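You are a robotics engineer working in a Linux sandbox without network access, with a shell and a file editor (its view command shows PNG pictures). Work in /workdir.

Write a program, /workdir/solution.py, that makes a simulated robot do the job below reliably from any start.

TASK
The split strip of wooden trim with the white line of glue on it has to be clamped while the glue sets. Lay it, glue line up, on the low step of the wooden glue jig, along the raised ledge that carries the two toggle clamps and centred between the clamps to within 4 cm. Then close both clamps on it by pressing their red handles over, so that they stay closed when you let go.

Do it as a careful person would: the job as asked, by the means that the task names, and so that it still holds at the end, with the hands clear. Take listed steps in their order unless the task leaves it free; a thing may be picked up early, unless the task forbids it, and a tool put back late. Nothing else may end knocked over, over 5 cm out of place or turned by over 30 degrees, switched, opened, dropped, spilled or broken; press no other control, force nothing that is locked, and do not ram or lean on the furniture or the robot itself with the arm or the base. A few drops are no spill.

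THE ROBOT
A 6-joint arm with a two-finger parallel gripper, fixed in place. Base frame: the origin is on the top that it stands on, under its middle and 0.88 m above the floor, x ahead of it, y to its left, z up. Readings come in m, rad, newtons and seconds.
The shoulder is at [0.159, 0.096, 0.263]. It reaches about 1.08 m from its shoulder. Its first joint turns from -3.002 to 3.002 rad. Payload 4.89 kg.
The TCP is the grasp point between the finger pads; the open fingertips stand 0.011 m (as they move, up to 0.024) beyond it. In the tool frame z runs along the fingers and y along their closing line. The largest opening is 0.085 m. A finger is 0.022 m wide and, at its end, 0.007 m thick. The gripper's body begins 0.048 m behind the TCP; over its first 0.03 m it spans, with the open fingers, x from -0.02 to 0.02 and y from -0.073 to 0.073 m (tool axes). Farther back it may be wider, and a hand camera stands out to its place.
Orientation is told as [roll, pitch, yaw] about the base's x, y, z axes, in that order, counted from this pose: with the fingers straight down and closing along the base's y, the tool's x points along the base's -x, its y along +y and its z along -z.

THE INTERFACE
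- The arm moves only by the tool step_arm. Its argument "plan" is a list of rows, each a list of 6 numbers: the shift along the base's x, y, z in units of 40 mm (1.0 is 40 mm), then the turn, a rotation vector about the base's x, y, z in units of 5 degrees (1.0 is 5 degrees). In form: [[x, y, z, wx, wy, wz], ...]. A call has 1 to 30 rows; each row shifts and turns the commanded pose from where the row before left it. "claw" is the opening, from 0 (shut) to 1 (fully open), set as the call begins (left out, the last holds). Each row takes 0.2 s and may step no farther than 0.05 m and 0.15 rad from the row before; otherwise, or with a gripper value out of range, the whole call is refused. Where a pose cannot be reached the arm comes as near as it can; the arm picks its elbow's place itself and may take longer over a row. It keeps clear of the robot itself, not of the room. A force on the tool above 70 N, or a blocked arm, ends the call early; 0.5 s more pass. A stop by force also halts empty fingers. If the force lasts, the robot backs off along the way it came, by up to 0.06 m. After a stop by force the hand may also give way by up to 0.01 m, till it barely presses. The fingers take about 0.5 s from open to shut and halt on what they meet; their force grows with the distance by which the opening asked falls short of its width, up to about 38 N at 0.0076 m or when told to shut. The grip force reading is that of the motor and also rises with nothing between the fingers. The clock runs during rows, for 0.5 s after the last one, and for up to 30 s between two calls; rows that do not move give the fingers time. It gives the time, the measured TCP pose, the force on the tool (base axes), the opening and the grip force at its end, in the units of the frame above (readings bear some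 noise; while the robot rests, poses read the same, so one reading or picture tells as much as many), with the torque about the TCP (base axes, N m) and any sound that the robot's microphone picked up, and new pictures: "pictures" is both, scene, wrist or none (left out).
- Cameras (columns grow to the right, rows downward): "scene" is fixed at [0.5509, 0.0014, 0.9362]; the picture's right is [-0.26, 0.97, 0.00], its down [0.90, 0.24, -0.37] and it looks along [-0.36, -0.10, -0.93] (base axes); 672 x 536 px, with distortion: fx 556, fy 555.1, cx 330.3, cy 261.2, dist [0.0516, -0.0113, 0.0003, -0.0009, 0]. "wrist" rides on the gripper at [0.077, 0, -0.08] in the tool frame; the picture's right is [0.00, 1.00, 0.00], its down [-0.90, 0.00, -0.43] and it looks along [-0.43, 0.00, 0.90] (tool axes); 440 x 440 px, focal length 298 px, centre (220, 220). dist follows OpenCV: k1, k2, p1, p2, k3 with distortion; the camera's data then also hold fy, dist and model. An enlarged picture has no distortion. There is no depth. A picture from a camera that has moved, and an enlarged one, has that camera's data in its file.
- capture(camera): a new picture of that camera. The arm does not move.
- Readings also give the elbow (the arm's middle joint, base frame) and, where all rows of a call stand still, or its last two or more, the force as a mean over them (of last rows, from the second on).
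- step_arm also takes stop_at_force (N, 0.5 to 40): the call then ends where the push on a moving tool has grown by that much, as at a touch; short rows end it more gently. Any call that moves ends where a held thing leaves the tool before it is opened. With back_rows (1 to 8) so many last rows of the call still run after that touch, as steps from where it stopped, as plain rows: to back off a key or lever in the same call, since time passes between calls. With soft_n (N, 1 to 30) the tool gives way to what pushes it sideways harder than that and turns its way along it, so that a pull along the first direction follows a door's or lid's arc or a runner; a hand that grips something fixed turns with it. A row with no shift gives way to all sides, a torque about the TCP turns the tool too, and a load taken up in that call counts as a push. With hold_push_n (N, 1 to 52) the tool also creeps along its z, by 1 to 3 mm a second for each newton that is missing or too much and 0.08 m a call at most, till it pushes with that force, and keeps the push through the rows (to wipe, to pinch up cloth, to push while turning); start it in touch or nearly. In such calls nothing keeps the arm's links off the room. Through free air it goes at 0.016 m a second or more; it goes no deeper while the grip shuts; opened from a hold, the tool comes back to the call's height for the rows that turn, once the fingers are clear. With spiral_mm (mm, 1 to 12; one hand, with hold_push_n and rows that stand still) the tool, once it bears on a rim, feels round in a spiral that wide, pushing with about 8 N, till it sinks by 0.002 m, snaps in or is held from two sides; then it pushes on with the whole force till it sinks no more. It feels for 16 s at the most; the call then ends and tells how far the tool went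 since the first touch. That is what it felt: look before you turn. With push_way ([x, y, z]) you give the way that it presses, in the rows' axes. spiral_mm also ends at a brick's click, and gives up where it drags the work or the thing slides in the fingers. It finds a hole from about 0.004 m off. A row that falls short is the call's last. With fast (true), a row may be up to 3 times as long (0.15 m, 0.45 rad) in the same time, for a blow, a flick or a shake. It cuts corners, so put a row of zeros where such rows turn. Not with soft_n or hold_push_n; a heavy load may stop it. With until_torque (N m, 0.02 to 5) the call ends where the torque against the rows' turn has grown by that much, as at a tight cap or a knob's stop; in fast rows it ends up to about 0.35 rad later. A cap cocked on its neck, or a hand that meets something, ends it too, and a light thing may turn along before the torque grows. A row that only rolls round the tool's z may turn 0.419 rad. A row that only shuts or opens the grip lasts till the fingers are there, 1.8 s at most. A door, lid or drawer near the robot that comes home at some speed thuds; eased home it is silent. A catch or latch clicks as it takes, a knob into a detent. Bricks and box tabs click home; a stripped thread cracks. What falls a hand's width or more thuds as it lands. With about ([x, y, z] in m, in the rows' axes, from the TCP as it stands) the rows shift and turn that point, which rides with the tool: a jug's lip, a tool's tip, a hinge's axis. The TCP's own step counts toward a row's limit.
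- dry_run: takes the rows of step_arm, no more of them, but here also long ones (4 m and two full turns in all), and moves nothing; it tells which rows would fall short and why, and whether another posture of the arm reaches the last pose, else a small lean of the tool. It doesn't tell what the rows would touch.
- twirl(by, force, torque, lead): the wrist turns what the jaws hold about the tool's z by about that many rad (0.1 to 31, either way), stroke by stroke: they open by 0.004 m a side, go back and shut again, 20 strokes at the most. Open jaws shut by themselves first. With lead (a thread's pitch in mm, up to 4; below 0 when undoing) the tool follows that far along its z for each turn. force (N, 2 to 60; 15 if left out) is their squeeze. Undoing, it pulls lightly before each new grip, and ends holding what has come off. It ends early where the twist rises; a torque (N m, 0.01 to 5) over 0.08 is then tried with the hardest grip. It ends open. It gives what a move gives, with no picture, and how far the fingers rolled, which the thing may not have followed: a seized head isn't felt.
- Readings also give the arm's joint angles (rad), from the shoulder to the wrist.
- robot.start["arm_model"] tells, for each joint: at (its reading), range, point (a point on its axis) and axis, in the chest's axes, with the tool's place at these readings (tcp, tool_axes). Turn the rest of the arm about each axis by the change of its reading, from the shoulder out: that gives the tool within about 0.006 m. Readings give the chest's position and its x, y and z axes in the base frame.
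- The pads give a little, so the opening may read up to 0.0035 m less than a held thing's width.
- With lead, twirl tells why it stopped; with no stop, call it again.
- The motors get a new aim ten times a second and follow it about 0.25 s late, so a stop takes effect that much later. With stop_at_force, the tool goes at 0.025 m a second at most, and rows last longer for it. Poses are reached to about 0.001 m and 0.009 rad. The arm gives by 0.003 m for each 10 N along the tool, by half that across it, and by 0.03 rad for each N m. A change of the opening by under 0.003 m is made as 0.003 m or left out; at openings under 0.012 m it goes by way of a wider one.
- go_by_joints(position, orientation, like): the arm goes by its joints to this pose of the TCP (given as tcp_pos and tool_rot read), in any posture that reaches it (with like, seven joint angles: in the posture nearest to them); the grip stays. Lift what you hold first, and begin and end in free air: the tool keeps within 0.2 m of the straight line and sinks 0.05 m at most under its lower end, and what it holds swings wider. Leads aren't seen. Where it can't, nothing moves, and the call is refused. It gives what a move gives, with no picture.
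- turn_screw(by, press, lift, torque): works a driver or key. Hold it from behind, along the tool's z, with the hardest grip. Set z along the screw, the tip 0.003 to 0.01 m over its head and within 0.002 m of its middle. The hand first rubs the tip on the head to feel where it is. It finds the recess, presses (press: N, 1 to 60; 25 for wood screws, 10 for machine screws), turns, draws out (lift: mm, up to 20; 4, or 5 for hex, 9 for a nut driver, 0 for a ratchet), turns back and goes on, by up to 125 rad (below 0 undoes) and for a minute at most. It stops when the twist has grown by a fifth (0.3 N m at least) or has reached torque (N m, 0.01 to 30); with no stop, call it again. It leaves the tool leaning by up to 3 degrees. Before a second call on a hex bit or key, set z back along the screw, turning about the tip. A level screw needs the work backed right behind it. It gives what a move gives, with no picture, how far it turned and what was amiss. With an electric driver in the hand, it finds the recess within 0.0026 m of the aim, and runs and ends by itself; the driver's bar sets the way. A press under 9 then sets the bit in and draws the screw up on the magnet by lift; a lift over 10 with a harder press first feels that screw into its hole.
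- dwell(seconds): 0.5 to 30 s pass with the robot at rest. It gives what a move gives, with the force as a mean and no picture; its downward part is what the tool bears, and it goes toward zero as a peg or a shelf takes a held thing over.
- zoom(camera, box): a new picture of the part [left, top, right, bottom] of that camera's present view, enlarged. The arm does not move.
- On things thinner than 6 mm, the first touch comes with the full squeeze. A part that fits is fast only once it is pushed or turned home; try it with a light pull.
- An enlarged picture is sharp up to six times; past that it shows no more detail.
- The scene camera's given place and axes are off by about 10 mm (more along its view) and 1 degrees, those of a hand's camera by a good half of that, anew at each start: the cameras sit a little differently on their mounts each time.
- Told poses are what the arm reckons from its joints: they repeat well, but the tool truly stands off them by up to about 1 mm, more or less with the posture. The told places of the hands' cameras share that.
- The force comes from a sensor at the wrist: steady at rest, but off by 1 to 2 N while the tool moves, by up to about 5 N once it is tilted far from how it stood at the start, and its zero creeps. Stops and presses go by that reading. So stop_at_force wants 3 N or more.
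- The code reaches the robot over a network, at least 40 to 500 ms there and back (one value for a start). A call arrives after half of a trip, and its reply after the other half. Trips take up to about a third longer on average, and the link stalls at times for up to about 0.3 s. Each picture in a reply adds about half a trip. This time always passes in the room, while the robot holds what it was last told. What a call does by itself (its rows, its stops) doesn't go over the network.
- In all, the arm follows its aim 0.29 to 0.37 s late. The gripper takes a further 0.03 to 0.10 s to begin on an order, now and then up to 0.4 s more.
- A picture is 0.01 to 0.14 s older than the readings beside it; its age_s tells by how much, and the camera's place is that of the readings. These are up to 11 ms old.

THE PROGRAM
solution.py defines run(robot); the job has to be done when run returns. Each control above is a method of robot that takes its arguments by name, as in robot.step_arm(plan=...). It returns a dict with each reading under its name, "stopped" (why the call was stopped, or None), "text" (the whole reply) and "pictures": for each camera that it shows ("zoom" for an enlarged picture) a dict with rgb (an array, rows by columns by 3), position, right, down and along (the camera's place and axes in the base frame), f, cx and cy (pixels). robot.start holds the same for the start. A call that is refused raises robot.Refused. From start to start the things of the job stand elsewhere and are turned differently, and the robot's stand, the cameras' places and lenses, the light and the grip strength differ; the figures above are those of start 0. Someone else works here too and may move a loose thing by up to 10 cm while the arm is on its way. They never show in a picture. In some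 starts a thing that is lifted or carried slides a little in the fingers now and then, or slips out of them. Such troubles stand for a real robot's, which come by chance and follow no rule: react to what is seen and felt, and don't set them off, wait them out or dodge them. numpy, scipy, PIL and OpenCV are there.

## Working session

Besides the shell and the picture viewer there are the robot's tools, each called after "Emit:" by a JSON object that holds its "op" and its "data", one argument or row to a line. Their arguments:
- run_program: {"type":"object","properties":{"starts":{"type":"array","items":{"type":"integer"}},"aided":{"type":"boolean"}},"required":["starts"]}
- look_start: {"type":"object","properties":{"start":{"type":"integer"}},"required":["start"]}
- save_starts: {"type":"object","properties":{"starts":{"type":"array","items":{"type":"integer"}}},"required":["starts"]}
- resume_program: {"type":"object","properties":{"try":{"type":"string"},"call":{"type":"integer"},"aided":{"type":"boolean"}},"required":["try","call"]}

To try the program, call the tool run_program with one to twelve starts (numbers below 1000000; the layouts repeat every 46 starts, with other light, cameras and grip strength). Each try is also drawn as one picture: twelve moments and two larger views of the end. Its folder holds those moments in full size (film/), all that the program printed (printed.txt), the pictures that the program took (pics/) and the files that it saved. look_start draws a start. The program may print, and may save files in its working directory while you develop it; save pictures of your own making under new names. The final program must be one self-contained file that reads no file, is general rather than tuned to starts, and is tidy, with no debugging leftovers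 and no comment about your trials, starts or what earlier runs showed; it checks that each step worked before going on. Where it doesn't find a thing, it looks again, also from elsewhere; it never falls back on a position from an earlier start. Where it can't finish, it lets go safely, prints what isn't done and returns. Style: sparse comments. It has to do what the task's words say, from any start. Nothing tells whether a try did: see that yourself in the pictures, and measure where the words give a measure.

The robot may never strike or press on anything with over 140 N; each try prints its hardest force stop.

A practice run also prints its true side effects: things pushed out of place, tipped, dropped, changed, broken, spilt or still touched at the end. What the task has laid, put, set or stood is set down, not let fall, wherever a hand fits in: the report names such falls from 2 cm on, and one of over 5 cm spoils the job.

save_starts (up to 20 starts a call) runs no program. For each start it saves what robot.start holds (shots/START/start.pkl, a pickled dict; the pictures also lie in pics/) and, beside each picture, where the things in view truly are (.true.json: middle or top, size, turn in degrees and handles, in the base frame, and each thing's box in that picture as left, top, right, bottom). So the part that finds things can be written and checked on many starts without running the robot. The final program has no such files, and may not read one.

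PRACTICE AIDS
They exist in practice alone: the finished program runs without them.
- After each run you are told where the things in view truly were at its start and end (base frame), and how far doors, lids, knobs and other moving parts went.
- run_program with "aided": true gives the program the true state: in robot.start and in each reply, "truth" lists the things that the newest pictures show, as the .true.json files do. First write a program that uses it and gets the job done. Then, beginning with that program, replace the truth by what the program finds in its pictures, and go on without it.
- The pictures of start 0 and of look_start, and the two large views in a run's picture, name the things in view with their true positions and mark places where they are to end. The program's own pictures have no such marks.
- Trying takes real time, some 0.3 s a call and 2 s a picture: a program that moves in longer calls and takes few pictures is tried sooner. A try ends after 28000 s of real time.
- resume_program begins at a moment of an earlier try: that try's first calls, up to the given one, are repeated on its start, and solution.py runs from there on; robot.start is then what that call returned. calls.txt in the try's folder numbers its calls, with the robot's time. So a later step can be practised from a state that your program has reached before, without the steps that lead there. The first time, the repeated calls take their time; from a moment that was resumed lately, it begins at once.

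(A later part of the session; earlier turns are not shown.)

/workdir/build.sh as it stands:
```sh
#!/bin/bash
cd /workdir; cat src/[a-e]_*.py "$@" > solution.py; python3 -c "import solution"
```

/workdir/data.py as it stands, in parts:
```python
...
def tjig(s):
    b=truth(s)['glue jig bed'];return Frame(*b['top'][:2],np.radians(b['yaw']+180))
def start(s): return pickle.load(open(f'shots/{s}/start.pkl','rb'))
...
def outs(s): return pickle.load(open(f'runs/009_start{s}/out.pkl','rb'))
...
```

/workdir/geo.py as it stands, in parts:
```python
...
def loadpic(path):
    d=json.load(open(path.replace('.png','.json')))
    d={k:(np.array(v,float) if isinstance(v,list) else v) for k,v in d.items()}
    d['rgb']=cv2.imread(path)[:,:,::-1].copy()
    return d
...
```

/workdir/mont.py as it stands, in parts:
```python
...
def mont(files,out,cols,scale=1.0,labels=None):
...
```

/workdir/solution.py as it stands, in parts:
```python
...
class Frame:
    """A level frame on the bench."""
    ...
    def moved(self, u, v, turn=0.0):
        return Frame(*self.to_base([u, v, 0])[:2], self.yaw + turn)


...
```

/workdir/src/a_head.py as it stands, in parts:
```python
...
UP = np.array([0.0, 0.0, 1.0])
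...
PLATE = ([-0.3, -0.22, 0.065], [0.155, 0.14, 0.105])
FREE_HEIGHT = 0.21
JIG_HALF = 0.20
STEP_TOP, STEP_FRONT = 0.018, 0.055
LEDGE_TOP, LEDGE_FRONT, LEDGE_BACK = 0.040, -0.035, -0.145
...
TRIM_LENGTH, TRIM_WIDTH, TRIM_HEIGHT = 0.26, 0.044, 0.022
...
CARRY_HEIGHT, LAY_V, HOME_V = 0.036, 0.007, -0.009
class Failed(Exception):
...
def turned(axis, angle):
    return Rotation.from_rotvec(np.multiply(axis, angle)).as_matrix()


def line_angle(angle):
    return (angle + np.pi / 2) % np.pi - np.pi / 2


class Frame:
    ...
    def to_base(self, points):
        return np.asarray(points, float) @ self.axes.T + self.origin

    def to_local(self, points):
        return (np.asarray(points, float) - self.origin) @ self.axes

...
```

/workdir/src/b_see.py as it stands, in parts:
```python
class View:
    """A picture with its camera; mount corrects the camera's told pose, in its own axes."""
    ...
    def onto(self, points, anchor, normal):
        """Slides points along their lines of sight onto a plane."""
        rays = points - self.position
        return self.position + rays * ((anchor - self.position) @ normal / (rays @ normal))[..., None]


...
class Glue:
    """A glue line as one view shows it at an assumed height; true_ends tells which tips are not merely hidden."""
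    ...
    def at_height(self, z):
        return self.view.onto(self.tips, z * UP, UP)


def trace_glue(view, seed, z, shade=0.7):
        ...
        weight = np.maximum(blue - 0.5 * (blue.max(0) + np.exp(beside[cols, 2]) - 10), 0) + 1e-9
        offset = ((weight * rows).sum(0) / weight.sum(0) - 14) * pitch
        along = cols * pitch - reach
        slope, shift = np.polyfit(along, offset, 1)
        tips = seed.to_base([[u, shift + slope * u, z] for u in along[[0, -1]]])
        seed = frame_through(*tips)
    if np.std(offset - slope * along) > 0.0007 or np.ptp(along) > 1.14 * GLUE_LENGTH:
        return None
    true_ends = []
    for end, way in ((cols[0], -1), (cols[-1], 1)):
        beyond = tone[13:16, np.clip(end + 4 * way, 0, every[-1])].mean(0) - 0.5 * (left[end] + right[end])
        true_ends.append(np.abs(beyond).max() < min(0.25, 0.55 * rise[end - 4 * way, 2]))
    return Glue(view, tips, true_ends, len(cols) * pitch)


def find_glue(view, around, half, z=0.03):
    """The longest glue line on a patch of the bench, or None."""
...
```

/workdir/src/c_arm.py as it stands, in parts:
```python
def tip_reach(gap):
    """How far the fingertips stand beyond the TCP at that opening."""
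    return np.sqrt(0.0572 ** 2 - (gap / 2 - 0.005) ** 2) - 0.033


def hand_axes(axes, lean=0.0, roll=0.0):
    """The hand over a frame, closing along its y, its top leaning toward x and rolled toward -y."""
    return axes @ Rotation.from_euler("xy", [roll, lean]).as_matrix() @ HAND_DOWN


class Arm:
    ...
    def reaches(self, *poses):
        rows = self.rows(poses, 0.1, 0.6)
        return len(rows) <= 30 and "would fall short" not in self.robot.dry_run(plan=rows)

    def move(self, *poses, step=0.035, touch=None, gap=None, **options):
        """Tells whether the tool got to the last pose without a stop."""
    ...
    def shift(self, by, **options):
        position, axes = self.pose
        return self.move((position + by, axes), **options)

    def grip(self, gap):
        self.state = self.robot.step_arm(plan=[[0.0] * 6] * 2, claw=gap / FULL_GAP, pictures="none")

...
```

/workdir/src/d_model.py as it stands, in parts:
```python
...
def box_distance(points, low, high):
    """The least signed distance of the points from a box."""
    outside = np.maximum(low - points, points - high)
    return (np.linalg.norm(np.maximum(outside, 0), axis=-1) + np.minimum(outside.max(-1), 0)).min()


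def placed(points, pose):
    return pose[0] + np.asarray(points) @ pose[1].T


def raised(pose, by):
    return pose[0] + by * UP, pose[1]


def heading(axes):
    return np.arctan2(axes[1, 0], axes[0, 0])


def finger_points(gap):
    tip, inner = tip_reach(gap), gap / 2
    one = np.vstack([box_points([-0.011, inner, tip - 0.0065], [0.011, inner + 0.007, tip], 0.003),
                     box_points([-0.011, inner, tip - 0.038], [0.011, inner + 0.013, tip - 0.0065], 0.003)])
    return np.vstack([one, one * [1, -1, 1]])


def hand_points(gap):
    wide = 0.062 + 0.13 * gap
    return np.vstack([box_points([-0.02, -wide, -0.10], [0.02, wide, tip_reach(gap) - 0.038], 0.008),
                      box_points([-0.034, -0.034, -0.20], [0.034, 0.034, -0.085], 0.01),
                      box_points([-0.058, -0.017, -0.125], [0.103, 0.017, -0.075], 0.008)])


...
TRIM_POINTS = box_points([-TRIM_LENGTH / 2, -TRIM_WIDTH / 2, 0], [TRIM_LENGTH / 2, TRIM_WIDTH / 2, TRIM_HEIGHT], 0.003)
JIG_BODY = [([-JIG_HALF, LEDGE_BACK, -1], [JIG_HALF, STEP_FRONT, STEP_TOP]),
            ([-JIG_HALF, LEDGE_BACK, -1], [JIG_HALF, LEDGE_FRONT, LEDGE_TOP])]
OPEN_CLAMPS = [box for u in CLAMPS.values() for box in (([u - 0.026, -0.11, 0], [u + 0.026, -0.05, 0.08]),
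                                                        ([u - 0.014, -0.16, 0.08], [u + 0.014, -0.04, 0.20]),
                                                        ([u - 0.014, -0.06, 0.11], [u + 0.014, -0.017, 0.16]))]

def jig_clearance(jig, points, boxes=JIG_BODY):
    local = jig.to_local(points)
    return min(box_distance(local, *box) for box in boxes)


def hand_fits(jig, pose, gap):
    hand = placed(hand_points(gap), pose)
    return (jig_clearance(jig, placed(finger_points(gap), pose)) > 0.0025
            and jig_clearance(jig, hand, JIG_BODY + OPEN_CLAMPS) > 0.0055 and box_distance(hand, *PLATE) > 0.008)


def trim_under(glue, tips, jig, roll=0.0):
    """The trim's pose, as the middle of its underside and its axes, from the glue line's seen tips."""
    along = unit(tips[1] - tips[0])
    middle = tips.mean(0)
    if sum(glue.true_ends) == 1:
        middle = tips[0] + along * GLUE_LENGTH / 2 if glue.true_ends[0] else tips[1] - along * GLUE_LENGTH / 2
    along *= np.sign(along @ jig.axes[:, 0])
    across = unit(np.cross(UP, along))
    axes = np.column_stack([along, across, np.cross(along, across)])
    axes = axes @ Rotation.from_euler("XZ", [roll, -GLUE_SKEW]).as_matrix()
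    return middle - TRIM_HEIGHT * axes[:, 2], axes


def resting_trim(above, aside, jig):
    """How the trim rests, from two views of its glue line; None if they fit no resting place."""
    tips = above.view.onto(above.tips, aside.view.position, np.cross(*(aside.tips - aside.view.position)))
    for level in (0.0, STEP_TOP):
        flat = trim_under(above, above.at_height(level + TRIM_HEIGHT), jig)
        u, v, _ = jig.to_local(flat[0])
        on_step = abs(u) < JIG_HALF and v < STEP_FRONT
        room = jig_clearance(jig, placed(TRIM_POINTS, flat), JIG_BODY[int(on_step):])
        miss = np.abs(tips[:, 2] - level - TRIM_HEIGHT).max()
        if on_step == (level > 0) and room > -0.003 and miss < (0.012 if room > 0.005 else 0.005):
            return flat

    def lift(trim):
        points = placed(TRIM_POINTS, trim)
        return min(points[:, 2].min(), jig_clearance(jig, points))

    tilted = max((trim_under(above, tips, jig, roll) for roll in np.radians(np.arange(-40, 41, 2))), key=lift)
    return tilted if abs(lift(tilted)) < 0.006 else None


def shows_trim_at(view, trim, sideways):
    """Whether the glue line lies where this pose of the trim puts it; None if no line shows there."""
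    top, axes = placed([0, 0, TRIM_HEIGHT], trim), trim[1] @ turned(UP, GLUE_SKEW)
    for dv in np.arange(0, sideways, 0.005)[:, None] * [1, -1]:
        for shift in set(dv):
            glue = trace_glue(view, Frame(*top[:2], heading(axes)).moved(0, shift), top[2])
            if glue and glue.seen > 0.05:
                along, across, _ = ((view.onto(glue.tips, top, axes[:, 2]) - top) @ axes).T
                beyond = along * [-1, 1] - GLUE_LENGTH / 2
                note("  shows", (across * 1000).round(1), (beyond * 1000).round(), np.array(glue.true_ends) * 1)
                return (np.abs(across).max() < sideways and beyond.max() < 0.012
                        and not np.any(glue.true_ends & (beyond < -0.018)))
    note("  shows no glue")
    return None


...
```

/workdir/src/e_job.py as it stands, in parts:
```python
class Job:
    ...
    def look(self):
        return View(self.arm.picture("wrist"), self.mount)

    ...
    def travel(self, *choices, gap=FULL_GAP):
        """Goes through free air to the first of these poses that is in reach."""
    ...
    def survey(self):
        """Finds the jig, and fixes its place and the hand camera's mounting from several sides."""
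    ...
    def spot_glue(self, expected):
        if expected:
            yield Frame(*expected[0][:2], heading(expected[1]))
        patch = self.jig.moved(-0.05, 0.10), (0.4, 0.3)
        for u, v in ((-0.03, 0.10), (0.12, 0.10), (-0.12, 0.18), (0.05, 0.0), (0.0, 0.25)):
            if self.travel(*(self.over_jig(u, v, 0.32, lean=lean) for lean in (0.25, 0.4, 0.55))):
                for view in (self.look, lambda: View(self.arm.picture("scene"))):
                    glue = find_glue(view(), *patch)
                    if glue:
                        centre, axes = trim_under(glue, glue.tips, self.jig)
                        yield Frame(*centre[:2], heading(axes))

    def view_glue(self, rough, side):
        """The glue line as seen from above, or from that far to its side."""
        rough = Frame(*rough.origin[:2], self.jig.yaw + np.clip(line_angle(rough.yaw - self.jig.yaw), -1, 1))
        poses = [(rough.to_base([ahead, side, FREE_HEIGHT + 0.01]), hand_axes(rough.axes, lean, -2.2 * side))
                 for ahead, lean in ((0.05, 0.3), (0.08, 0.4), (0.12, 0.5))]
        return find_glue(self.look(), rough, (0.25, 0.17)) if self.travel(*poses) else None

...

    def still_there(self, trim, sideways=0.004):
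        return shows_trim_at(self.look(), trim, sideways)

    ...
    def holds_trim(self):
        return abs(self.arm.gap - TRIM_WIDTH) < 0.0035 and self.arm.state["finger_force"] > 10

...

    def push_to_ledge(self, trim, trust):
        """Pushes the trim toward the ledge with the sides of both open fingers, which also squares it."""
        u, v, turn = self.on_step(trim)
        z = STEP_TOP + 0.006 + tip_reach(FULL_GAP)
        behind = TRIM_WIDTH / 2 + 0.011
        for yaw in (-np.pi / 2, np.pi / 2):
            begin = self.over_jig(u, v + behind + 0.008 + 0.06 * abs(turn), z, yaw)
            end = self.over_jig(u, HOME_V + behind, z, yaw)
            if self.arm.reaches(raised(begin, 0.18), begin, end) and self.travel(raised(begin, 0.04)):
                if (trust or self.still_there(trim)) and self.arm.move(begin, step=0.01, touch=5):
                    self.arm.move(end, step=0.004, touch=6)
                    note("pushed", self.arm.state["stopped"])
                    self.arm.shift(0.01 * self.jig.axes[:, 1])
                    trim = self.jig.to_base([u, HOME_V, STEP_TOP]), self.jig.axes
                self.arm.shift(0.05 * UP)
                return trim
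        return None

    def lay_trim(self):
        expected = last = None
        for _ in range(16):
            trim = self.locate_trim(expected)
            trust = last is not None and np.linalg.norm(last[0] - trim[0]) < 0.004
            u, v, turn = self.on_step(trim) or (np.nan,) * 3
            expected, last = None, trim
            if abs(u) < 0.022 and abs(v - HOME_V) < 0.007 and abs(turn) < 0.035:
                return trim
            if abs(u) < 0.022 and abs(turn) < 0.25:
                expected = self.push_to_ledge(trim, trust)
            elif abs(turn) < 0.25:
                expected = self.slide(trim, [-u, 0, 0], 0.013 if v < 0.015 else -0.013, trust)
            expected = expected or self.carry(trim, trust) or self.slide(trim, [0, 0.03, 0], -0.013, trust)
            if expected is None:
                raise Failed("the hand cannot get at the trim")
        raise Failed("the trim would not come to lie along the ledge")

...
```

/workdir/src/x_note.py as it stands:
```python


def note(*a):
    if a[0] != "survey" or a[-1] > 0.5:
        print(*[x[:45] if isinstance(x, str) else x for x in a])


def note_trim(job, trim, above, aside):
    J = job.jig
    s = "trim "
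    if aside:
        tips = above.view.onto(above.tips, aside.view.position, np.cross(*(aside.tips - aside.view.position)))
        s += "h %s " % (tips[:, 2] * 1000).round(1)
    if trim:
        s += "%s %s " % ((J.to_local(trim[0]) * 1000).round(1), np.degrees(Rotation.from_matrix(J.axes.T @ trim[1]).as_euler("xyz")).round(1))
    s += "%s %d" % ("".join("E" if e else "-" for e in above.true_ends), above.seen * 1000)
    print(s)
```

Emit:
{"op": "run_program", "data": {
  "starts": [2,5,8,11,34,45],
  "aided": true
}}

```text
start 2: the program ran to its end; ended at 165 s after 127 calls; force stops 0; side effects: none; picture: runs/016_start2/film.png
truly, at the start (base frame, m): split pine trim middle [0.258, 0.035, 0.011], turned 34.0 degrees; glue jig bed top [0.43, -0.115, 0.018], turned -180.0 degrees; left toggle clamp middle [0.52, -0.237, 0.143], turned to -80.0 degrees (shut -80.0, open 0.0); right toggle clamp middle [0.34, -0.237, 0.143], turned to -80.0 degrees (shut -80.0, open 0.0); left toggle clamp rubber pad middle [0.52, -0.146, 0.128], slid to -0.0 (shut 0.0, open 0.007); left toggle clamp arm middle [0.52, -0.179, 0.107], turned to -69.4 degrees (shut -75.0, open 4.0); right toggle clamp rubber pad middle [0.34, -0.146, 0.128], slid to -0.0 (shut 0.0, open 0.007); right toggle clamp arm middle [0.34, -0.179, 0.107], turned to -69.4 degrees (shut -75.0, open 4.0); sanding block middle [0.643, 0.02, 0.015], turned 90.0 degrees
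truly, at the end (base frame, m): split pine trim middle [0.437, -0.125, 0.029], turned 0.0 degrees; glue jig bed top [0.43, -0.115, 0.018], turned -180.0 degrees; left toggle clamp middle [0.52, -0.126, 0.121], turned to 0.0 degrees (shut -80.0, open 0.0); right toggle clamp middle [0.34, -0.126, 0.121], turned to 0.0 degrees (shut -80.0, open 0.0); left toggle clamp arm middle [0.52, -0.151, 0.066], turned to -0.0 degrees (shut -75.0, open 4.0); left toggle clamp rubber pad middle [0.52, -0.12, 0.045], slid to 0.0026 (shut 0.0, open 0.007); right toggle clamp arm middle [0.34, -0.151, 0.066], turned to -0.0 degrees (shut -75.0, open 4.0); right toggle clamp rubber pad middle [0.34, -0.12, 0.045], slid to 0.0026 (shut 0.0, open 0.007); sanding block middle [0.643, 0.02, 0.015], turned 90.0 degrees; brass hinges drawer middle [0.377, -0.072, -0.133], slid to 0.0 (shut 0.0, open 0.38)
truly, parts that move: left toggle clamp turns from -80 (shut) to 0 (open) degrees: -80 at the start, -80 to 0 on the way, 0 at the end; right toggle clamp turns from -80 (shut) to 0 (open) degrees: -80 at the start, -80 to 0 on the way, 0 at the end; left toggle clamp rubber pad slides from 0 (shut) to 7 (open) mm: -0 at the start, -0 to 2.6 on the way, 2.6 at the end; left toggle clamp arm turns from -75 (shut) to 4 (open) degrees: -69.4 at the start, -69.4 to -0 on the way, -0 at the end; right toggle clamp rubber pad slides from 0 (shut) to 7 (open) mm: -0 at the start, -0 to 2.6 on the way, 2.6 at the end; right toggle clamp arm turns from -75 (shut) to 4 (open) degrees: -69.4 at the start, -69.4 to -0 on the way, -0 at the end; brass hinges drawer slides from 0 (shut) to 380 (open) mm: 0 at the start, 0 to 0 on the way, 0 at the end; barrel bolts drawer slides from 0 (shut) to 380 (open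) mm: 0 at the start, 0 to 0 on the way, 0 at the end
trim h [22.9 22.4] [-180.8  145.4    0. ] [ 0.   0.  33.5] EE 216
grasp 25 -0.015 0.005 0.062 u -0.015
  shows [0.  0.1] [  1. -31.] [1 0]
grip 0.044 39.1
  shows [0.7 1.2] [  0. -64.] [1 0]
carry stopped stopped in row 21: the held thing left the to [-0.048  0.097  0.065] 0.0
trim h [23.2 22.9] [-59.3 113.3   0. ] [ 0.   0.  13.5] EE 215
grasp 8 0 0.005 0.062 u -0.003
  shows [-0.1 -0.1] [-3.  1.] [0 1]
grip 0.044 39.3
  shows [0.9 0.7] [-18. -38.] [0 0]
carry stopped stopped in row 8: the held thing left the too [-0.029  0.1    0.063] 0.0
trim h [23.2 23.1] [-44.4 114.4   0. ] [ 0.   0.  15.9] EE 216
grasp 8 0 0.005 0.062 u -0.003
  shows [-0.1  0. ] [-3.  1.] [0 1]
grip 0.044 39.4
  shows [1.2 1.1] [-18. -37.] [0 0]
down [-0.      0.0071  0.0461] stopped in row 12: the force on the tool chan [-0.1, 0.4, 1.1]
trim h [41.1 41. ] [-3.4  8.2 18. ] [0.  0.  0.3] EE 229
  shows [-0.5 -0.5] [-53. -55.] [1 0]
trim h [40.5 40.5] [-3.6  8.1 18. ] [0.  0.  0.3] EE 229
pushed None
trim h [40.4 40.5] [-3.3 -8.3 18. ] [ 0.   0.  -0.1] EE 229
  shows [0.8 1. ] [-33.  -8.] [0 0]
  shows [0.8 0.7] [-22. -20.] [0 0]
pressed None [-1.6, -9.2, 11.9]
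  shows [0.9 0.4] [ -0. -52.] [1 0]
  shows no glue
pressed None [-1.9, -10.7, 13.0]
handles {'left': np.float64(50.5), 'right': np.float64(51.0)}
  shows [-0.5 -0.7] [-32. -26.] [0 0]
The trim lies along the ledge and both clamps are closed.

start 5: the program ran to its end; ended at 129 s after 86 calls; force stops 0; side effects: none; picture: runs/016_start5/film.png
truly, at the start (base frame, m): split pine trim middle [0.281, 0.032, 0.011], turned 6.0 degrees; glue jig bed top [0.43, -0.065, 0.018], turned -180.0 degrees; left toggle clamp middle [0.52, -0.187, 0.143], turned to -80.0 degrees (shut -80.0, open 0.0); right toggle clamp middle [0.34, -0.187, 0.143], turned to -80.0 degrees (shut -80.0, open 0.0); right toggle clamp arm middle [0.34, -0.129, 0.107], turned to -69.4 degrees (shut -75.0, open 4.0); right toggle clamp rubber pad middle [0.34, -0.097, 0.128], slid to -0.0 (shut 0.0, open 0.007); left toggle clamp arm middle [0.52, -0.129, 0.107], turned to -69.4 degrees (shut -75.0, open 4.0)
truly, at the end (base frame, m): split pine trim middle [0.437, -0.075, 0.029], turned 0.0 degrees; glue jig bed top [0.43, -0.065, 0.018], turned -180.0 degrees; left toggle clamp middle [0.52, -0.076, 0.121], turned to 0.0 degrees (shut -80.0, open 0.0); right toggle clamp middle [0.34, -0.076, 0.121], turned to 0.0 degrees (shut -80.0, open 0.0); left toggle clamp arm middle [0.52, -0.101, 0.066], turned to -0.0 degrees (shut -75.0, open 4.0); left toggle clamp rubber pad middle [0.52, -0.07, 0.045], slid to 0.0026 (shut 0.0, open 0.007); right toggle clamp arm middle [0.34, -0.101, 0.066], turned to -0.0 degrees (shut -75.0, open 4.0); right toggle clamp rubber pad middle [0.34, -0.07, 0.045], slid to 0.0026 (shut 0.0, open 0.007); sanding block middle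 [0.636, 0.07, 0.015], turned 90.0 degrees
truly, parts that move: left toggle clamp turns from -80 (shut) to 0 (open) degrees: -80 at the start, -80 to 0 on the way, 0 at the end; right toggle clamp turns from -80 (shut) to 0 (open) degrees: -80 at the start, -80 to 0 on the way, 0 at the end; right toggle clamp arm turns from -75 (shut) to 4 (open) degrees: -69.4 at the start, -69.4 to -0 on the way, -0 at the end; right toggle clamp rubber pad slides from 0 (shut) to 7 (open) mm: -0 at the start, -0 to 2.6 on the way, 2.6 at the end; left toggle clamp arm turns from -75 (shut) to 4 (open) degrees: -69.4 at the start, -69.4 to -0 on the way, -0 at the end; left toggle clamp rubber pad slides from 0 (shut) to 7 (open) mm: -0 at the start, -0 to 2.6 on the way, 2.6 at the end; brass hinges drawer slides from 0 (shut) to 380 (open) mm: 0 at the start, 0 to 0 on the way, 0 at the end
trim h [22.4 22.5] [-158.8   96.8    0. ] [0.  0.  6.4] EE 215
grasp 16 0 0.005 0.05 u -0.003
  shows [-0.  0.] [-0. -0.] [0 0]
grip 0.044 32.4
  shows [0.4 0.5] [-19. -48.] [0 0]
down [0.0035 0.0078 0.0467] stopped in row 11: the force on the tool chan [0.1, -0.6, 1.3]
trim h [40.  40.2] [-2.8  8.6 18. ] [0.  0.  0.5] EE 229
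  shows [0.  0.3] [-53. -55.] [1 0]
trim h [39.5 39.8] [-2.6  8.3 18. ] [0.  0.  0.5] EE 229
pushed None
trim h [40. 40.] [-2.7 -8.5 18. ] [ 0.   0.  -0.1] EE 229
  shows [0.7 0.6] [-41.  -7.] [0 0]
  shows [0.6 0.4] [-34. -21.] [0 0]
pressed None [-2.9, -10.0, 12.1]
  shows [ 0.4 -0.7] [ -0. -36.] [1 0]
  shows no glue
pressed None [-5.2, -10.0, 12.6]
handles {'left': np.float64(50.0), 'right': np.float64(55.0)}
  shows [-0.5 -0.7] [-31. -27.] [0 0]
The trim lies along the ledge and both clamps are closed.

start 8: the program ran to its end; ended at 129 s after 83 calls; force stops 0; side effects: none; picture: runs/016_start8/film.png
truly, at the start (base frame, m): split pine trim middle [0.243, 0.218, 0.011], turned -126.0 degrees; glue jig bed top [0.35, 0.187, 0.018], turned -135.0 degrees; left toggle clamp middle [0.5, 0.165, 0.143], turned to -80.0 degrees (shut -80.0, open 0.0); right toggle clamp middle [0.373, 0.037, 0.143], turned to -80.0 degrees (shut -80.0, open 0.0); left toggle clamp arm middle [0.459, 0.206, 0.107], turned to -69.4 degrees (shut -75.0, open 4.0); right toggle clamp arm middle [0.332, 0.078, 0.107], turned to -69.4 degrees (shut -75.0, open 4.0); left toggle clamp rubber pad middle [0.436, 0.229, 0.128], slid to -0.0 (shut 0.0, open 0.007); right toggle clamp rubber pad middle [0.309, 0.101, 0.128], slid to -0.0 (shut 0.0, open 0.007)
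truly, at the end (base frame, m): split pine trim middle [0.347, 0.17, 0.029], turned -135.0 degrees; glue jig bed top [0.35, 0.187, 0.018], turned -135.0 degrees; left toggle clamp middle [0.422, 0.243, 0.121], turned to 0.0 degrees (shut -80.0, open 0.0); right toggle clamp middle [0.294, 0.116, 0.121], turned to 0.0 degrees (shut -80.0, open 0.0); left toggle clamp arm middle [0.439, 0.226, 0.066], turned to -0.0 degrees (shut -75.0, open 4.0); left toggle clamp rubber pad middle [0.417, 0.247, 0.045], slid to 0.0026 (shut 0.0, open 0.007); right toggle clamp arm middle [0.312, 0.098, 0.066], turned to -0.0 degrees (shut -75.0, open 4.0); right toggle clamp rubber pad middle [0.29, 0.12, 0.045], slid to 0.0026 (shut 0.0, open 0.007); sanding block middle [0.404, 0.432, 0.015], turned 135.0 degrees
truly, parts that move: left toggle clamp turns from -80 (shut) to 0 (open) degrees: -80 at the start, -80 to 0 on the way, 0 at the end; right toggle clamp turns from -80 (shut) to 0 (open) degrees: -80 at the start, -80 to 0 on the way, 0 at the end; left toggle clamp arm turns from -75 (shut) to 4 (open) degrees: -69.4 at the start, -69.4 to -0 on the way, -0 at the end; right toggle clamp arm turns from -75 (shut) to 4 (open) degrees: -69.4 at the start, -69.4 to -0 on the way, -0 at the end; left toggle clamp rubber pad slides from 0 (shut) to 7 (open) mm: -0 at the start, -0 to 2.6 on the way, 2.6 at the end; right toggle clamp rubber pad slides from 0 (shut) to 7 (open) mm: -0 at the start, -0 to 2.6 on the way, 2.6 at the end; brass hinges drawer slides from 0 (shut) to 380 (open) mm: 0 at the start, 0 to 0 on the way, 0 at the end
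trim h [21.8 22.2] [-43.6  98.4   0. ] [0.  0.  8.9] EE 216
grasp 8 0 0.005 0.05 u -0.003
  shows [0.1 0.1] [-0. -0.] [0 1]
grip 0.044 30.2
  shows [-0.4 -0.7] [-16. -37.] [0 0]
down [0.     0.0075 0.0491] stopped in row 11: the force on the tool chan [-1.0, -1.3, 0.4]
trim h [40.  40.3] [-3.9  6.6 18. ] [0.  0.  0.1] EE 229
  shows [-0.1  0. ] [-52.  -0.] [1 1]
trim h [40.4 40.6] [-4.2  6.9 18. ] [0.  0.  0.1] EE 229
pushed None
trim h [40.2 40.5] [ -4.2 -10.2  18. ] [0.  0.  0.1] EE 229
  shows [0.6 0.5] [-31.  -6.] [0 0]
  shows [0.6 0.6] [-22. -17.] [0 0]
pressed None [3.9, -10.3, 10.0]
  shows [ 0.4 -0.4] [ -0. -42.] [1 0]
  shows no glue
pressed None [2.5, -9.2, 14.2]
handles {'left': np.float64(50.5), 'right': np.float64(51.0)}
  shows [-0.6 -0.7] [-32. -25.] [0 0]
The trim lies along the ledge and both clamps are closed.

start 11: the program ran to its end; ended at 115 s after 85 calls; force stops 0; side effects: none; picture: runs/016_start11/film.png
truly, at the start (base frame, m): split pine trim middle [0.237, 0.095, 0.011], turned 176.0 degrees; glue jig bed top [0.43, -0.065, 0.018], turned -180.0 degrees; left toggle clamp middle [0.52, -0.187, 0.143], turned to -80.0 degrees (shut -80.0, open 0.0); right toggle clamp middle [0.34, -0.187, 0.143], turned to -80.0 degrees (shut -80.0, open 0.0); right toggle clamp arm middle [0.34, -0.129, 0.107], turned to -69.4 degrees (shut -75.0, open 4.0); right toggle clamp rubber pad middle [0.34, -0.097, 0.128], slid to -0.0 (shut 0.0, open 0.007); left toggle clamp arm middle [0.52, -0.129, 0.107], turned to -69.4 degrees (shut -75.0, open 4.0); left toggle clamp rubber pad middle [0.52, -0.097, 0.128], slid to -0.0 (shut 0.0, open 0.007)
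truly, at the end (base frame, m): split pine trim middle [0.404, -0.075, 0.029], turned 180.0 degrees; glue jig bed top [0.43, -0.065, 0.018], turned -180.0 degrees; left toggle clamp middle [0.52, -0.076, 0.121], turned to 0.0 degrees (shut -80.0, open 0.0); right toggle clamp middle [0.34, -0.076, 0.121], turned to 0.0 degrees (shut -80.0, open 0.0); left toggle clamp arm middle [0.52, -0.101, 0.066], turned to -0.0 degrees (shut -75.0, open 4.0); left toggle clamp rubber pad middle [0.52, -0.07, 0.045], slid to 0.0025 (shut 0.0, open 0.007); right toggle clamp arm middle [0.34, -0.101, 0.066], turned to -0.0 degrees (shut -75.0, open 4.0); right toggle clamp rubber pad middle [0.34, -0.07, 0.045], slid to 0.0026 (shut 0.0, open 0.007); sanding block middle [0.615, 0.096, 0.015], turned 90.0 degrees
truly, parts that move: left toggle clamp turns from -80 (shut) to 0 (open) degrees: -80 at the start, -80 to 0 on the way, 0 at the end; right toggle clamp turns from -80 (shut) to 0 (open) degrees: -80 at the start, -80 to 0 on the way, 0 at the end; right toggle clamp arm turns from -75 (shut) to 4 (open) degrees: -69.4 at the start, -69.4 to -0 on the way, -0 at the end; right toggle clamp rubber pad slides from 0 (shut) to 7 (open) mm: -0 at the start, -0 to 2.6 on the way, 2.6 at the end; left toggle clamp arm turns from -75 (shut) to 4 (open) degrees: -69.4 at the start, -69.4 to -0 on the way, -0 at the end; left toggle clamp rubber pad slides from 0 (shut) to 7 (open) mm: -0 at the start, -0 to 2.6 on the way, 2.5 at the end; brass hinges drawer slides from 0 (shut) to 380 (open) mm: 0 at the start, 0 to 0 on the way, 0 at the end
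trim h [23.8 23.7] [-182.8  158.1    0. ] [ 0.   0.  -4.5] E- 216
grasp 20 0 0.005 0.062 u -0.015
  shows [-0.1 -0.1] [ 1. -7.] [1 0]
grip 0.0439 38.6
  shows [-1.3 -0.7] [ -5. -46.] [0 0]
down [-0.0075  0.0073  0.0466] stopped in row 12: the force on the tool chan [1.3, 1.4, 0.4]
trim h [40.4 40.9] [-15.9   6.3  18. ] [ 0.   0.  -0.4] EE 229
  shows [-0.2  0.5] [-54. -57.] [0 0]
pushed None
trim h [40.6 40.9] [-16.7  -9.8  18. ] [ 0.  0. -0.] EE 229
  shows [0.9 0.6] [-37.   1.] [0 1]
  shows [0.7 0.6] [-32.  -6.] [0 0]
pressed None [-4.7, -8.4, 10.7]
  shows [ 0.4 -0.7] [ -1. -27.] [1 0]
  shows no glue
pressed None [-4.3, -9.2, 11.9]
handles {'left': np.float64(50.5), 'right': np.float64(51.5)}
  shows [-1.  -0.9] [-45. -13.] [0 0]
The trim lies along the ledge and both clamps are closed.

start 34: the program ran to its end; ended at 139 s after 83 calls; force stops 0; side effects: none; picture: runs/016_start34/film.png
truly, at the start (base frame, m): split pine trim middle [0.207, 0.242, 0.011], turned -106.0 degrees; glue jig bed top [0.35, 0.187, 0.018], turned -135.0 degrees; left toggle clamp middle [0.5, 0.165, 0.143], turned to -80.0 degrees (shut -80.0, open 0.0); right toggle clamp middle [0.373, 0.037, 0.143], turned to -80.0 degrees (shut -80.0, open 0.0); right toggle clamp rubber pad middle [0.309, 0.101, 0.128], slid to -0.0 (shut 0.0, open 0.007); right toggle clamp arm middle [0.332, 0.078, 0.107], turned to -69.4 degrees (shut -75.0, open 4.0); left toggle clamp rubber pad middle [0.436, 0.229, 0.128], slid to -0.0 (shut 0.0, open 0.007); left toggle clamp arm middle [0.459, 0.206, 0.107], turned to -69.4 degrees (shut -75.0, open 4.0)
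truly, at the end (base frame, m): split pine trim middle [0.347, 0.17, 0.029], turned -135.0 degrees; glue jig bed top [0.35, 0.187, 0.018], turned -135.0 degrees; left toggle clamp middle [0.422, 0.243, 0.121], turned to 0.0 degrees (shut -80.0, open 0.0); right toggle clamp middle [0.294, 0.116, 0.121], turned to 0.0 degrees (shut -80.0, open 0.0); left toggle clamp arm middle [0.439, 0.226, 0.066], turned to -0.0 degrees (shut -75.0, open 4.0); left toggle clamp rubber pad middle [0.417, 0.247, 0.045], slid to 0.0026 (shut 0.0, open 0.007); right toggle clamp arm middle [0.312, 0.098, 0.066], turned to -0.0 degrees (shut -75.0, open 4.0); right toggle clamp rubber pad middle [0.29, 0.12, 0.045], slid to 0.0026 (shut 0.0, open 0.007); sanding block middle [0.373, 0.426, 0.015], turned 135.0 degrees; brass hinges drawer middle [0.282, 0.181, -0.133], slid to 0.0 (shut 0.0, open 0.38)
truly, parts that move: left toggle clamp turns from -80 (shut) to 0 (open) degrees: -80 at the start, -80 to 0 on the way, 0 at the end; right toggle clamp turns from -80 (shut) to 0 (open) degrees: -80 at the start, -80 to 0 on the way, 0 at the end; right toggle clamp rubber pad slides from 0 (shut) to 7 (open) mm: -0 at the start, -0 to 2.6 on the way, 2.6 at the end; right toggle clamp arm turns from -75 (shut) to 4 (open) degrees: -69.4 at the start, -69.4 to -0 on the way, -0 at the end; left toggle clamp rubber pad slides from 0 (shut) to 7 (open) mm: -0 at the start, -0 to 2.6 on the way, 2.6 at the end; left toggle clamp arm turns from -75 (shut) to 4 (open) degrees: -69.4 at the start, -69.4 to -0 on the way, -0 at the end; brass hinges drawer slides from 0 (shut) to 380 (open) mm: 0 at the start, 0 to 0 on the way, 0 at the end; barrel bolts drawer slides from 0 (shut) to 380 (open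) mm: 0 at the start, 0 to 0 on the way, 0 at the end
trim h [22.5 23.4] [-53.2 144.3   0. ] [ 0.   0.  29.4] EE 215
grasp 8 0 0.005 0.062 u -0.003
  shows [-0.5 -0.4] [-5. -6.] [0 0]
grip 0.0441 40.9
  shows [-0.9 -1.1] [-22. -65.] [0 0]
down [-0.0007  0.0068  0.0462] stopped in row 11: the force on the tool chan [-0.4, -0.1, -1.2]
trim h [40.1 40.4] [-4.6  5.8 18. ] [ 0.   0.  -0.1] EE 229
  shows [0.7 0.4] [-53. -55.] [1 0]
trim h [40.7 41.4] [-4.1  6.1 18. ] [ 0.   0.  -0.1] EE 230
pushed None
trim h [39.7 40.2] [ -4.7 -10.   18. ] [ 0.   0.  -0.1] EE 231
  shows [0.8 1. ] [-35.  -2.] [0 0]
  shows [0.7 0.7] [-28. -21.] [0 0]
pressed None [4.4, -11.6, 12.0]
  shows no glue
  shows no glue
pressed None [3.9, -12.1, 13.3]
handles {'left': np.float64(51.5), 'right': np.float64(51.5)}
  shows [-0.4 -0.6] [-33. -25.] [0 0]
The trim lies along the ledge and both clamps are closed.

start 45: the program ran to its end; ended at 100 s after 73 calls; force stops 0; side effects: none; picture: runs/016_start45/film.png
truly, at the start (base frame, m): split pine trim middle [0.408, 0.031, 0.011], turned -179.0 degrees; glue jig bed top [0.38, -0.065, 0.018], turned -180.0 degrees; left toggle clamp middle [0.47, -0.187, 0.143], turned to -80.0 degrees (shut -80.0, open 0.0); right toggle clamp middle [0.29, -0.187, 0.143], turned to -80.0 degrees (shut -80.0, open 0.0); left toggle clamp rubber pad middle [0.47, -0.097, 0.128], slid to -0.0 (shut 0.0, open 0.007); left toggle clamp arm middle [0.47, -0.129, 0.107], turned to -69.4 degrees (shut -75.0, open 4.0); sanding block middle [0.595, 0.07, 0.015], turned 90.0 degrees; right toggle clamp rubber pad middle [0.29, -0.097, 0.128], slid to -0.0 (shut 0.0, open 0.007)
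truly, at the end (base frame, m): split pine trim middle [0.356, -0.076, 0.029], turned 180.0 degrees; glue jig bed top [0.38, -0.065, 0.018], turned -180.0 degrees; left toggle clamp middle [0.47, -0.076, 0.121], turned to 0.0 degrees (shut -80.0, open 0.0); right toggle clamp middle [0.29, -0.076, 0.121], turned to 0.0 degrees (shut -80.0, open 0.0); left toggle clamp arm middle [0.47, -0.101, 0.066], turned to -0.0 degrees (shut -75.0, open 4.0); left toggle clamp rubber pad middle [0.47, -0.07, 0.045], slid to 0.0025 (shut 0.0, open 0.007); right toggle clamp arm middle [0.29, -0.101, 0.066], turned to -0.0 degrees (shut -75.0, open 4.0); right toggle clamp rubber pad middle [0.29, -0.07, 0.045], slid to 0.0026 (shut 0.0, open 0.007); sanding block middle [0.595, 0.07, 0.015], turned 90.0 degrees
truly, parts that move: left toggle clamp turns from -80 (shut) to 0 (open) degrees: -80 at the start, -80 to 0 on the way, 0 at the end; right toggle clamp turns from -80 (shut) to 0 (open) degrees: -80 at the start, -80 to 0 on the way, 0 at the end; left toggle clamp rubber pad slides from 0 (shut) to 7 (open) mm: -0 at the start, -0 to 2.6 on the way, 2.5 at the end; left toggle clamp arm turns from -75 (shut) to 4 (open) degrees: -69.4 at the start, -69.4 to -0 on the way, -0 at the end; right toggle clamp rubber pad slides from 0 (shut) to 7 (open) mm: -0 at the start, -0 to 2.6 on the way, 2.6 at the end; right toggle clamp arm turns from -75 (shut) to 4 (open) degrees: -69.4 at the start, -69.4 to -0 on the way, -0 at the end; brass hinges drawer slides from 0 (shut) to 380 (open) mm: 0 at the start, 0 to 0 on the way, 0 at the end
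trim h [22.9 23. ] [37.5 95.4  0. ] [0. 0. 1.] EE 216
grasp 8 0.03 0.005 0.05 u -0.015
  shows [-0.  0.] [-31.   0.] [0 1]
grip 0.0439 37.8
  shows [-1.5 -1.7] [-46.  -6.] [0 0]
down [0.0187 0.0076 0.0466] stopped in row 11: the force on the tool chan [0.0, 0.3, -1.2]
trim h [41.4 41.5] [-14.4   6.7  18. ] [ 0.   0.  -0.2] EE 229
  shows [0.3 0.3] [-53. -56.] [0 0]
pushed None
trim h [40.8 41. ] [-14.4 -10.4  18. ] [ 0.   0.  -0.1] EE 229
  shows [0.9 0.6] [-44.   1.] [0 1]
  shows [0.9 0.7] [-36.  -8.] [0 0]
pressed None [-3.2, -9.7, 9.7]
  shows [ 0.3 -0.7] [ -0. -38.] [1 0]
  shows no glue
pressed None [-4.2, -7.7, 11.0]
handles {'left': np.float64(50.5), 'right': np.float64(51.0)}
  shows [-0.9 -1. ] [-43. -16.] [0 0]
The trim lies along the ledge and both clamps are closed.
```

```bash
cd /workdir && python3 - <<'EOF'
s=open('src/b_see.py').read()
a=s.index("    true_ends = []");b=s.index("    return Glue(view, tips")
s=s[:a]+'''    true_ends = []
    for end, way in ((cols[0], -1), (cols[-1], 1)):
        beyond = tone[8:21, np.clip(end + way * np.arange(3, 7), 0, every[-1])]
        step = beyond.mean((0, 1)) - 0.5 * (left + right)[end - 4 * way]
        even = np.ptp(beyond[..., 2].mean(1)) < min(0.3, 0.7 * rise[end - 4 * way, 2])
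        true_ends.append(even and np.abs(step).max() < 0.25)
'''+s[b:]
open('src/b_see.py','w').write(s)
s=open('src/x_note.py').read()
s=s.replace('''        print(*[x[:45] if isinstance(x, str) else x for x in a])''','''        print(*[x[:45] if isinstance(x, str) else x for x in a], file=open("log.txt", "a"))''').replace("    print(s)",'    print(s, file=open("log.txt", "a"))')
open('src/x_note.py','w').write(s)
EOF
./build.sh src/x_note.py
cat > t5.py <<'EOF'
# true-end statistics over all wrist pictures taken with the trim at a known resting place
from solution import *;from geo import loadpic;from data import *;import glob,sys
for s in S:
    o=outs(s);t=[x for x in o[4]['truth'] if 'trim' in x['name']][0];F=Frame(*t['centre'][:2],np.radians(t['yaw']));r=[]
    for k in (0,1,3,4,5):
        g=find_glue(View(o[k]['pictures']['wrist']),F,(0.25,0.17),0.022)
        r.append('None' if g is None else '%d%s'%(g.seen*1000,''.join('E' if e else '-' for e in g.true_ends)))
    print(s,r)
for s in (2,5,8,34):
    J=tjig(s);r=[]
    for f in sorted(glob.glob(f'runs/016_start{s}/pics/*wrist.png'))[-13:]:
        g=find_glue(View(loadpic(f)),J,(0.25,0.1),0.04)
        r.append('None' if g is None else '%d%s'%(g.seen*1000,''.join('E' if e else '-' for e in g.true_ends)))
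    print(s,r)
print([ (lambda g:'None' if g is None else '%d%s'%(g.seen*1000,''.join('E' if e else '-' for e in g.true_ends)))(find_glue(View(start(s)['pictures']['scene']),tjig(s).moved(-0.05,0.08),(0.4,0.3),0.022)) for s in range(46)])
EOF
python3 t5.py; python3 - <<'EOF'
import glob;from mont import mont
f=sorted(glob.glob('/workdir/runs/016_start34/pics/*wrist.png'))[-12:]
mont(f,'/workdir/pics/m.png',6,0.55,[x[-13:-10] for x in f])
EOF
```

```text
1 ['217EE', '177E-', 'None', '203E-', '195E-']
2 ['217EE', '183E-', 'None', '219EE', '202E-']
4 ['219EE', '221EE', '129E-', '220EE', '211-E']
6 ['216EE', '217EE', '213EE', '214EE', '205-E']
8 ['219EE', '219EE', '182-E', '219EE', '207E-']
11 ['217EE', '177E-', 'None', '217E-', '213-E']
14 ['227EE', '226EE', '165E-', '228EE', '220-E']
18 ['221EE', '222EE', '201E-', '222EE', '219E-']
22 ['227EE', '225EE', '207--', '226EE', '225E-']
24 ['198EE', '215EE', 'None', '213EE', '199-E']
33 ['219EE', '219EE', '190-E', '218EE', '207E-']
45 ['206-E', '219EE', '217EE', '219EE', '211-E']
2 ['221EE', '219EE', '108--', '221EE', '219EE', '220EE', '219EE', '177--', '175--', 'None', 'None', '162--', '161--']
5 ['227EE', '227EE', '117--', '227EE', '227EE', '227EE', '228EE', '180--', '173--', 'None', 'None', '167--', '167--']
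8 ['219EE', '218EE', '125-E', '219EE', '219EE', '219EE', '219EE', '179--', '177--', '93E-', 'None', '162--', '161--']
34 ['235EE', '236EE', '135--', '235EE', '236EE', '237EE', '237EE', '198--', '183--', 'None', 'None', '173--', '173--']
['224EE', '225EE', '221EE', '223EE', '226EE', '221EE', '218EE', '224EE', '220EE', '219EE', '221EE', '191E-', '227EE', '224EE', '222EE', '223EE', '209E-', '221EE', '221EE', '217EE', '219EE', '219EE', '217EE', '219EE', '215E-', '219EE', '217EE', '121E-', '217EE', '223EE', '221EE', '167E-', '221EE', '221EE', '206E-', '223EE', '221EE', '221EE', '221EE', '220EE', '221EE', '223EE', '220EE', '222EE', '223EE', '222EE']
```

View /workdir/pics/m.png

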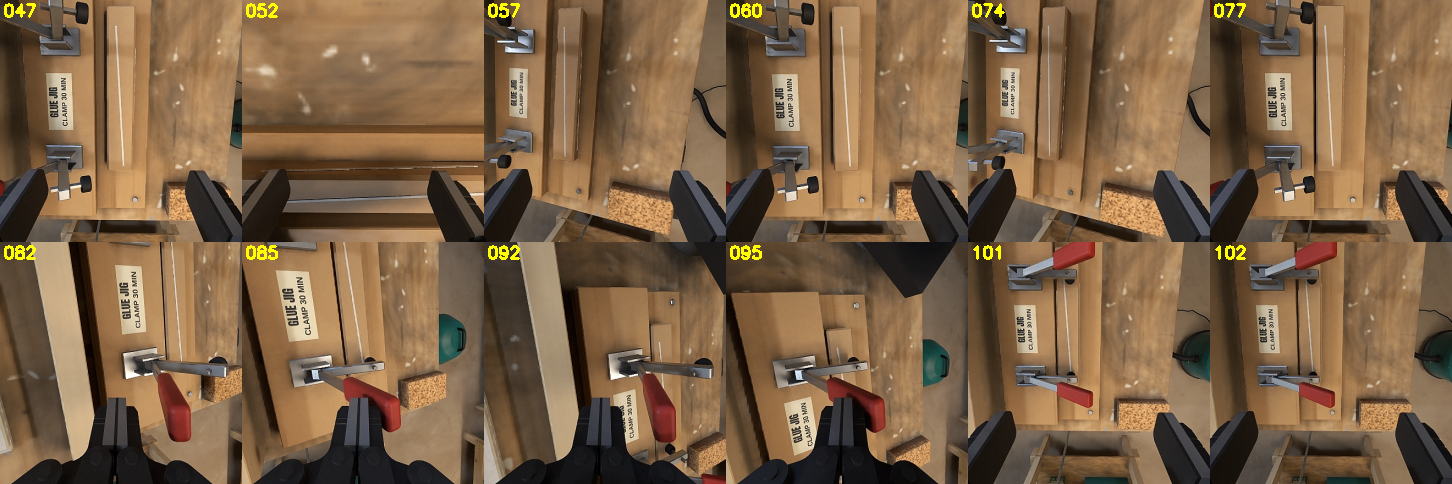

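```bash
cd /workdir && python3 - <<'EOF'
s=open('src/d_model.py').read()
a=s.index('def hand_fits');b=s.index('def trim_under')
s=s[:a]+'''def hand_fits(jig, pose, gap):
    hand = placed(hand_points(gap), pose)
    return (jig_clearance(jig, placed(finger_points(gap), pose), GROUND) > 0.0025
            and jig_clearance(jig, hand, GROUND + OPEN_CLAMPS) > 0.0055 and box_distance(hand, *PLATE) > 0.008)


'''+s[b:]
a=s.index('JIG_BODY = ');b=s.index('OPEN_CLAMPS = ')
s=s[:a]+'''BENCH = [-2, -2, -1], [2, 2, 0]
STEP = [-JIG_HALF, LEDGE_BACK, -1], [JIG_HALF, STEP_FRONT, STEP_TOP]
LEDGE = [-JIG_HALF, LEDGE_BACK, -1], [JIG_HALF, LEDGE_FRONT, LEDGE_TOP]
GROUND = [BENCH, STEP, LEDGE]
'''+s[b:]
s=s.replace("def jig_clearance(jig, points, boxes=JIG_BODY):","def jig_clearance(jig, points, boxes):")
a=s.index('def resting_trim');b=s.index('def shows_trim_at')
s=s[:a]+'''def resting_trim(other, glue, jig):
    """How the trim rests, from two views of its glue line; None if they fit no resting place."""
    def lift(trim):
        return jig_clearance(jig, placed(TRIM_POINTS, trim), GROUND)

    tips = glue.view.onto(glue.tips, other.view.position, np.cross(*(other.tips - other.view.position)))
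    for level in (0.0, STEP_TOP):
        flat = trim_under(glue, glue.at_height(level + TRIM_HEIGHT), jig)
        u, v, _ = jig.to_local(flat[0])
        borne = level == 0 or (abs(u) < JIG_HALF and v < STEP_FRONT + 0.003)
        if borne and lift(flat) > -0.003 and np.abs(tips[:, 2] - level - TRIM_HEIGHT).max() < 0.0045:
            return flat
    rolls = np.radians(np.arange(-100, 61, 2))
    tilted = min((trim_under(glue, tips, jig, roll) for roll in rolls), key=lambda trim: -lift(trim))
    return tilted if abs(lift(tilted)) < 0.004 else None


'''+s[b:]
open('src/d_model.py','w').write(s)

s=open('src/e_job.py').read()
a=s.index('    def view_glue');b=s.index('    def still_there')
s=s[:a]+'''    def view_glue(self, rough, slant):
        """The glue line as seen from that angle to the side of straight above it."""
        rough = Frame(*rough.origin[:2], self.jig.yaw + np.clip(line_angle(rough.yaw - self.jig.yaw), -1, 1))
        side, z = 0.25 * np.sin(slant), min(0.04 + 0.25 * np.cos(slant), FREE_HEIGHT + 0.01)
        poses = [(rough.to_base([ahead, side, z]), hand_axes(rough.axes, lean, -0.75 * slant))
                 for ahead, lean in ((0.05, 0.3), (0.08, 0.4), (0.12, 0.5))]
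        return find_glue(self.look(), rough, (0.25, 0.17)) if self.travel(*poses) else None

    def locate_trim(self, expected=None):
        for rough in self.spot_glue(expected):
            for slants in ((28, 0, -22, 55, 40), (-22, 5, 35, 55), (45, 15, -10)):
                views = (self.view_glue(rough, slant) for slant in np.radians(slants))
                lines = list(itertools.islice(filter(None, views), 2))
                if len(lines) < 2:
                    break
                trim = resting_trim(*lines, self.jig)
                note_trim(self, trim, lines[1], lines[0])
                seen = lines[1].frame
                if trim and any(lines[1].true_ends) and np.linalg.norm(seen.origin - rough.origin) < 0.05:
                    return trim
                rough = seen
        raise Failed("the trim was not found")

'''+s[b:]
s=s.replace('''                    if glue:
                        centre, axes = trim_under(glue, glue.tips, self.jig)
                        yield Frame(*centre[:2], heading(axes))
''','''                    if glue:
                        yield glue.frame
''')
s=s.replace('''    def push_to_ledge(''','''    def turn_up(self, trim):
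        """For a trim on its narrow side: moves it off from the step by its upper edge, then tips it glue line up."""
        arm, jig = self.arm, self.jig
        middle, axes = placed([0, 0, TRIM_HEIGHT / 2], trim) * [1, 1, 0], turned(UP, heading(trim[1]))
        u, v, _ = jig.to_local(middle)
        clear = jig.to_base([min(u, -0.01), max(v, 0.14), 0]), jig.axes

        def at_edge(place, lean, gap, side=0.0, rise=0.0):
            tool = hand_axes(place[1], lean)
            return placed([0, side, 0.033 + 0.011 * np.sin(lean) + rise], place) - tip_reach(gap) * tool[:, 2], tool

        for lean in np.radians([6, 12, 18, 24]):
            hold, there = at_edge((middle, axes), lean, TRIM_HEIGHT), at_edge(clear, lean, TRIM_HEIGHT)
            if hand_fits(jig, hold, 0.04) and arm.reaches(raised(hold, 0.15), hold, there):
                break
        else:
            return None
        if self.travel(raised(hold, 0.03), gap=0.04) and arm.move(hold, step=0.01, touch=5):
            arm.grip(0)
            note("edge grip", arm.gap)
            if abs(arm.gap - TRIM_HEIGHT) < 0.003 and arm.move(raised(hold, 0.004), raised(there, 0.004), there, step=0.01):
                arm.grip(0.08)
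                arm.move(*(at_edge(clear, lean, 0.08, side, 0.003) for side in (0, -0.052)), step=0.01, touch=8)
                trim = placed([0, -0.033, 0], clear), jig.axes
            else:
                arm.grip(0.04)
        arm.shift(0.05 * UP)
        return trim

    def push_to_ledge(''')
s=s.replace('''            if abs(u) < 0.022 and abs(turn) < 0.25:
''','''            if trim[1][2, 2] < 0.3:
                expected = self.turn_up(trim)
            elif abs(u) < 0.022 and abs(turn) < 0.25:
''')
open('src/e_job.py','w').write(s)
EOF
cat > src/x_stage.py <<'EOF'


class Done(Exception): pass
class Staged(Job):
    drop=None
    def truth(self):
        for cam in ('wrist','scene'):
            t=[t for t in self.arm.robot.capture(camera=cam)['truth'] if 'trim' in t['name']]
            if t: return self.jig.to_local(t[0]['centre']).round(3),t[0]['yaw'],t[0]['tilt']
    def way_to_step(self,trim,u):
        way=super().way_to_step(trim,u)
        if self.drop:
            G=self.jig.moved(u,self.drop[0],np.radians(self.drop[1]))
            way[-2:]=[(self.jig.to_base([u,0.085,CARRY_HEIGHT]),self.jig.axes),(G.origin+CARRY_HEIGHT*UP,G.axes)]
        return way
    def let_go(self):
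        if self.drop and self.holds_trim():
            self.arm.grip(0.07);self.arm.shift(0.07*UP)
            t=self.truth();print('drop',self.drop,'->',t);note('DROP',self.drop,t);self.drop=None
        else: super().let_go()
    def on_step(self,trim):
        r=super().on_step(trim)
        if r and abs(r[1]-LAY_V)<0.005 and abs(r[2])<0.05:
            if self.drop: return None
            if self.more: raise Done
        return r
def run(robot):
    job=Staged(robot);job.survey()
    k=int(abs(robot.start['tcp_pos'][0])*1e4)%len(SETS) if len(SETS)>1 else 0
    for i,d in enumerate(SETS[k]):
        job.drop=d;job.more=i<len(SETS[k])-1;t0=job.arm.state['time_s']
        try: job.lay_trim()
        except Done: pass
        except Failed as e:
            print('FAILED',e,job.truth());return
        print('  took',round(job.arm.state['time_s']-t0),job.truth())
EOF
echo 'SETS=[[(0.070,0),(0.065,10),(0.08,-20),(0.060,0),(0.062,4),(0.058,-6),(0.05,15),(0.066,2),(0.057,1),(0.063,0)]]' > src/x_set.py
./build.sh src/x_note.py src/x_stage.py src/x_set.py
```

```text
(no output)
```

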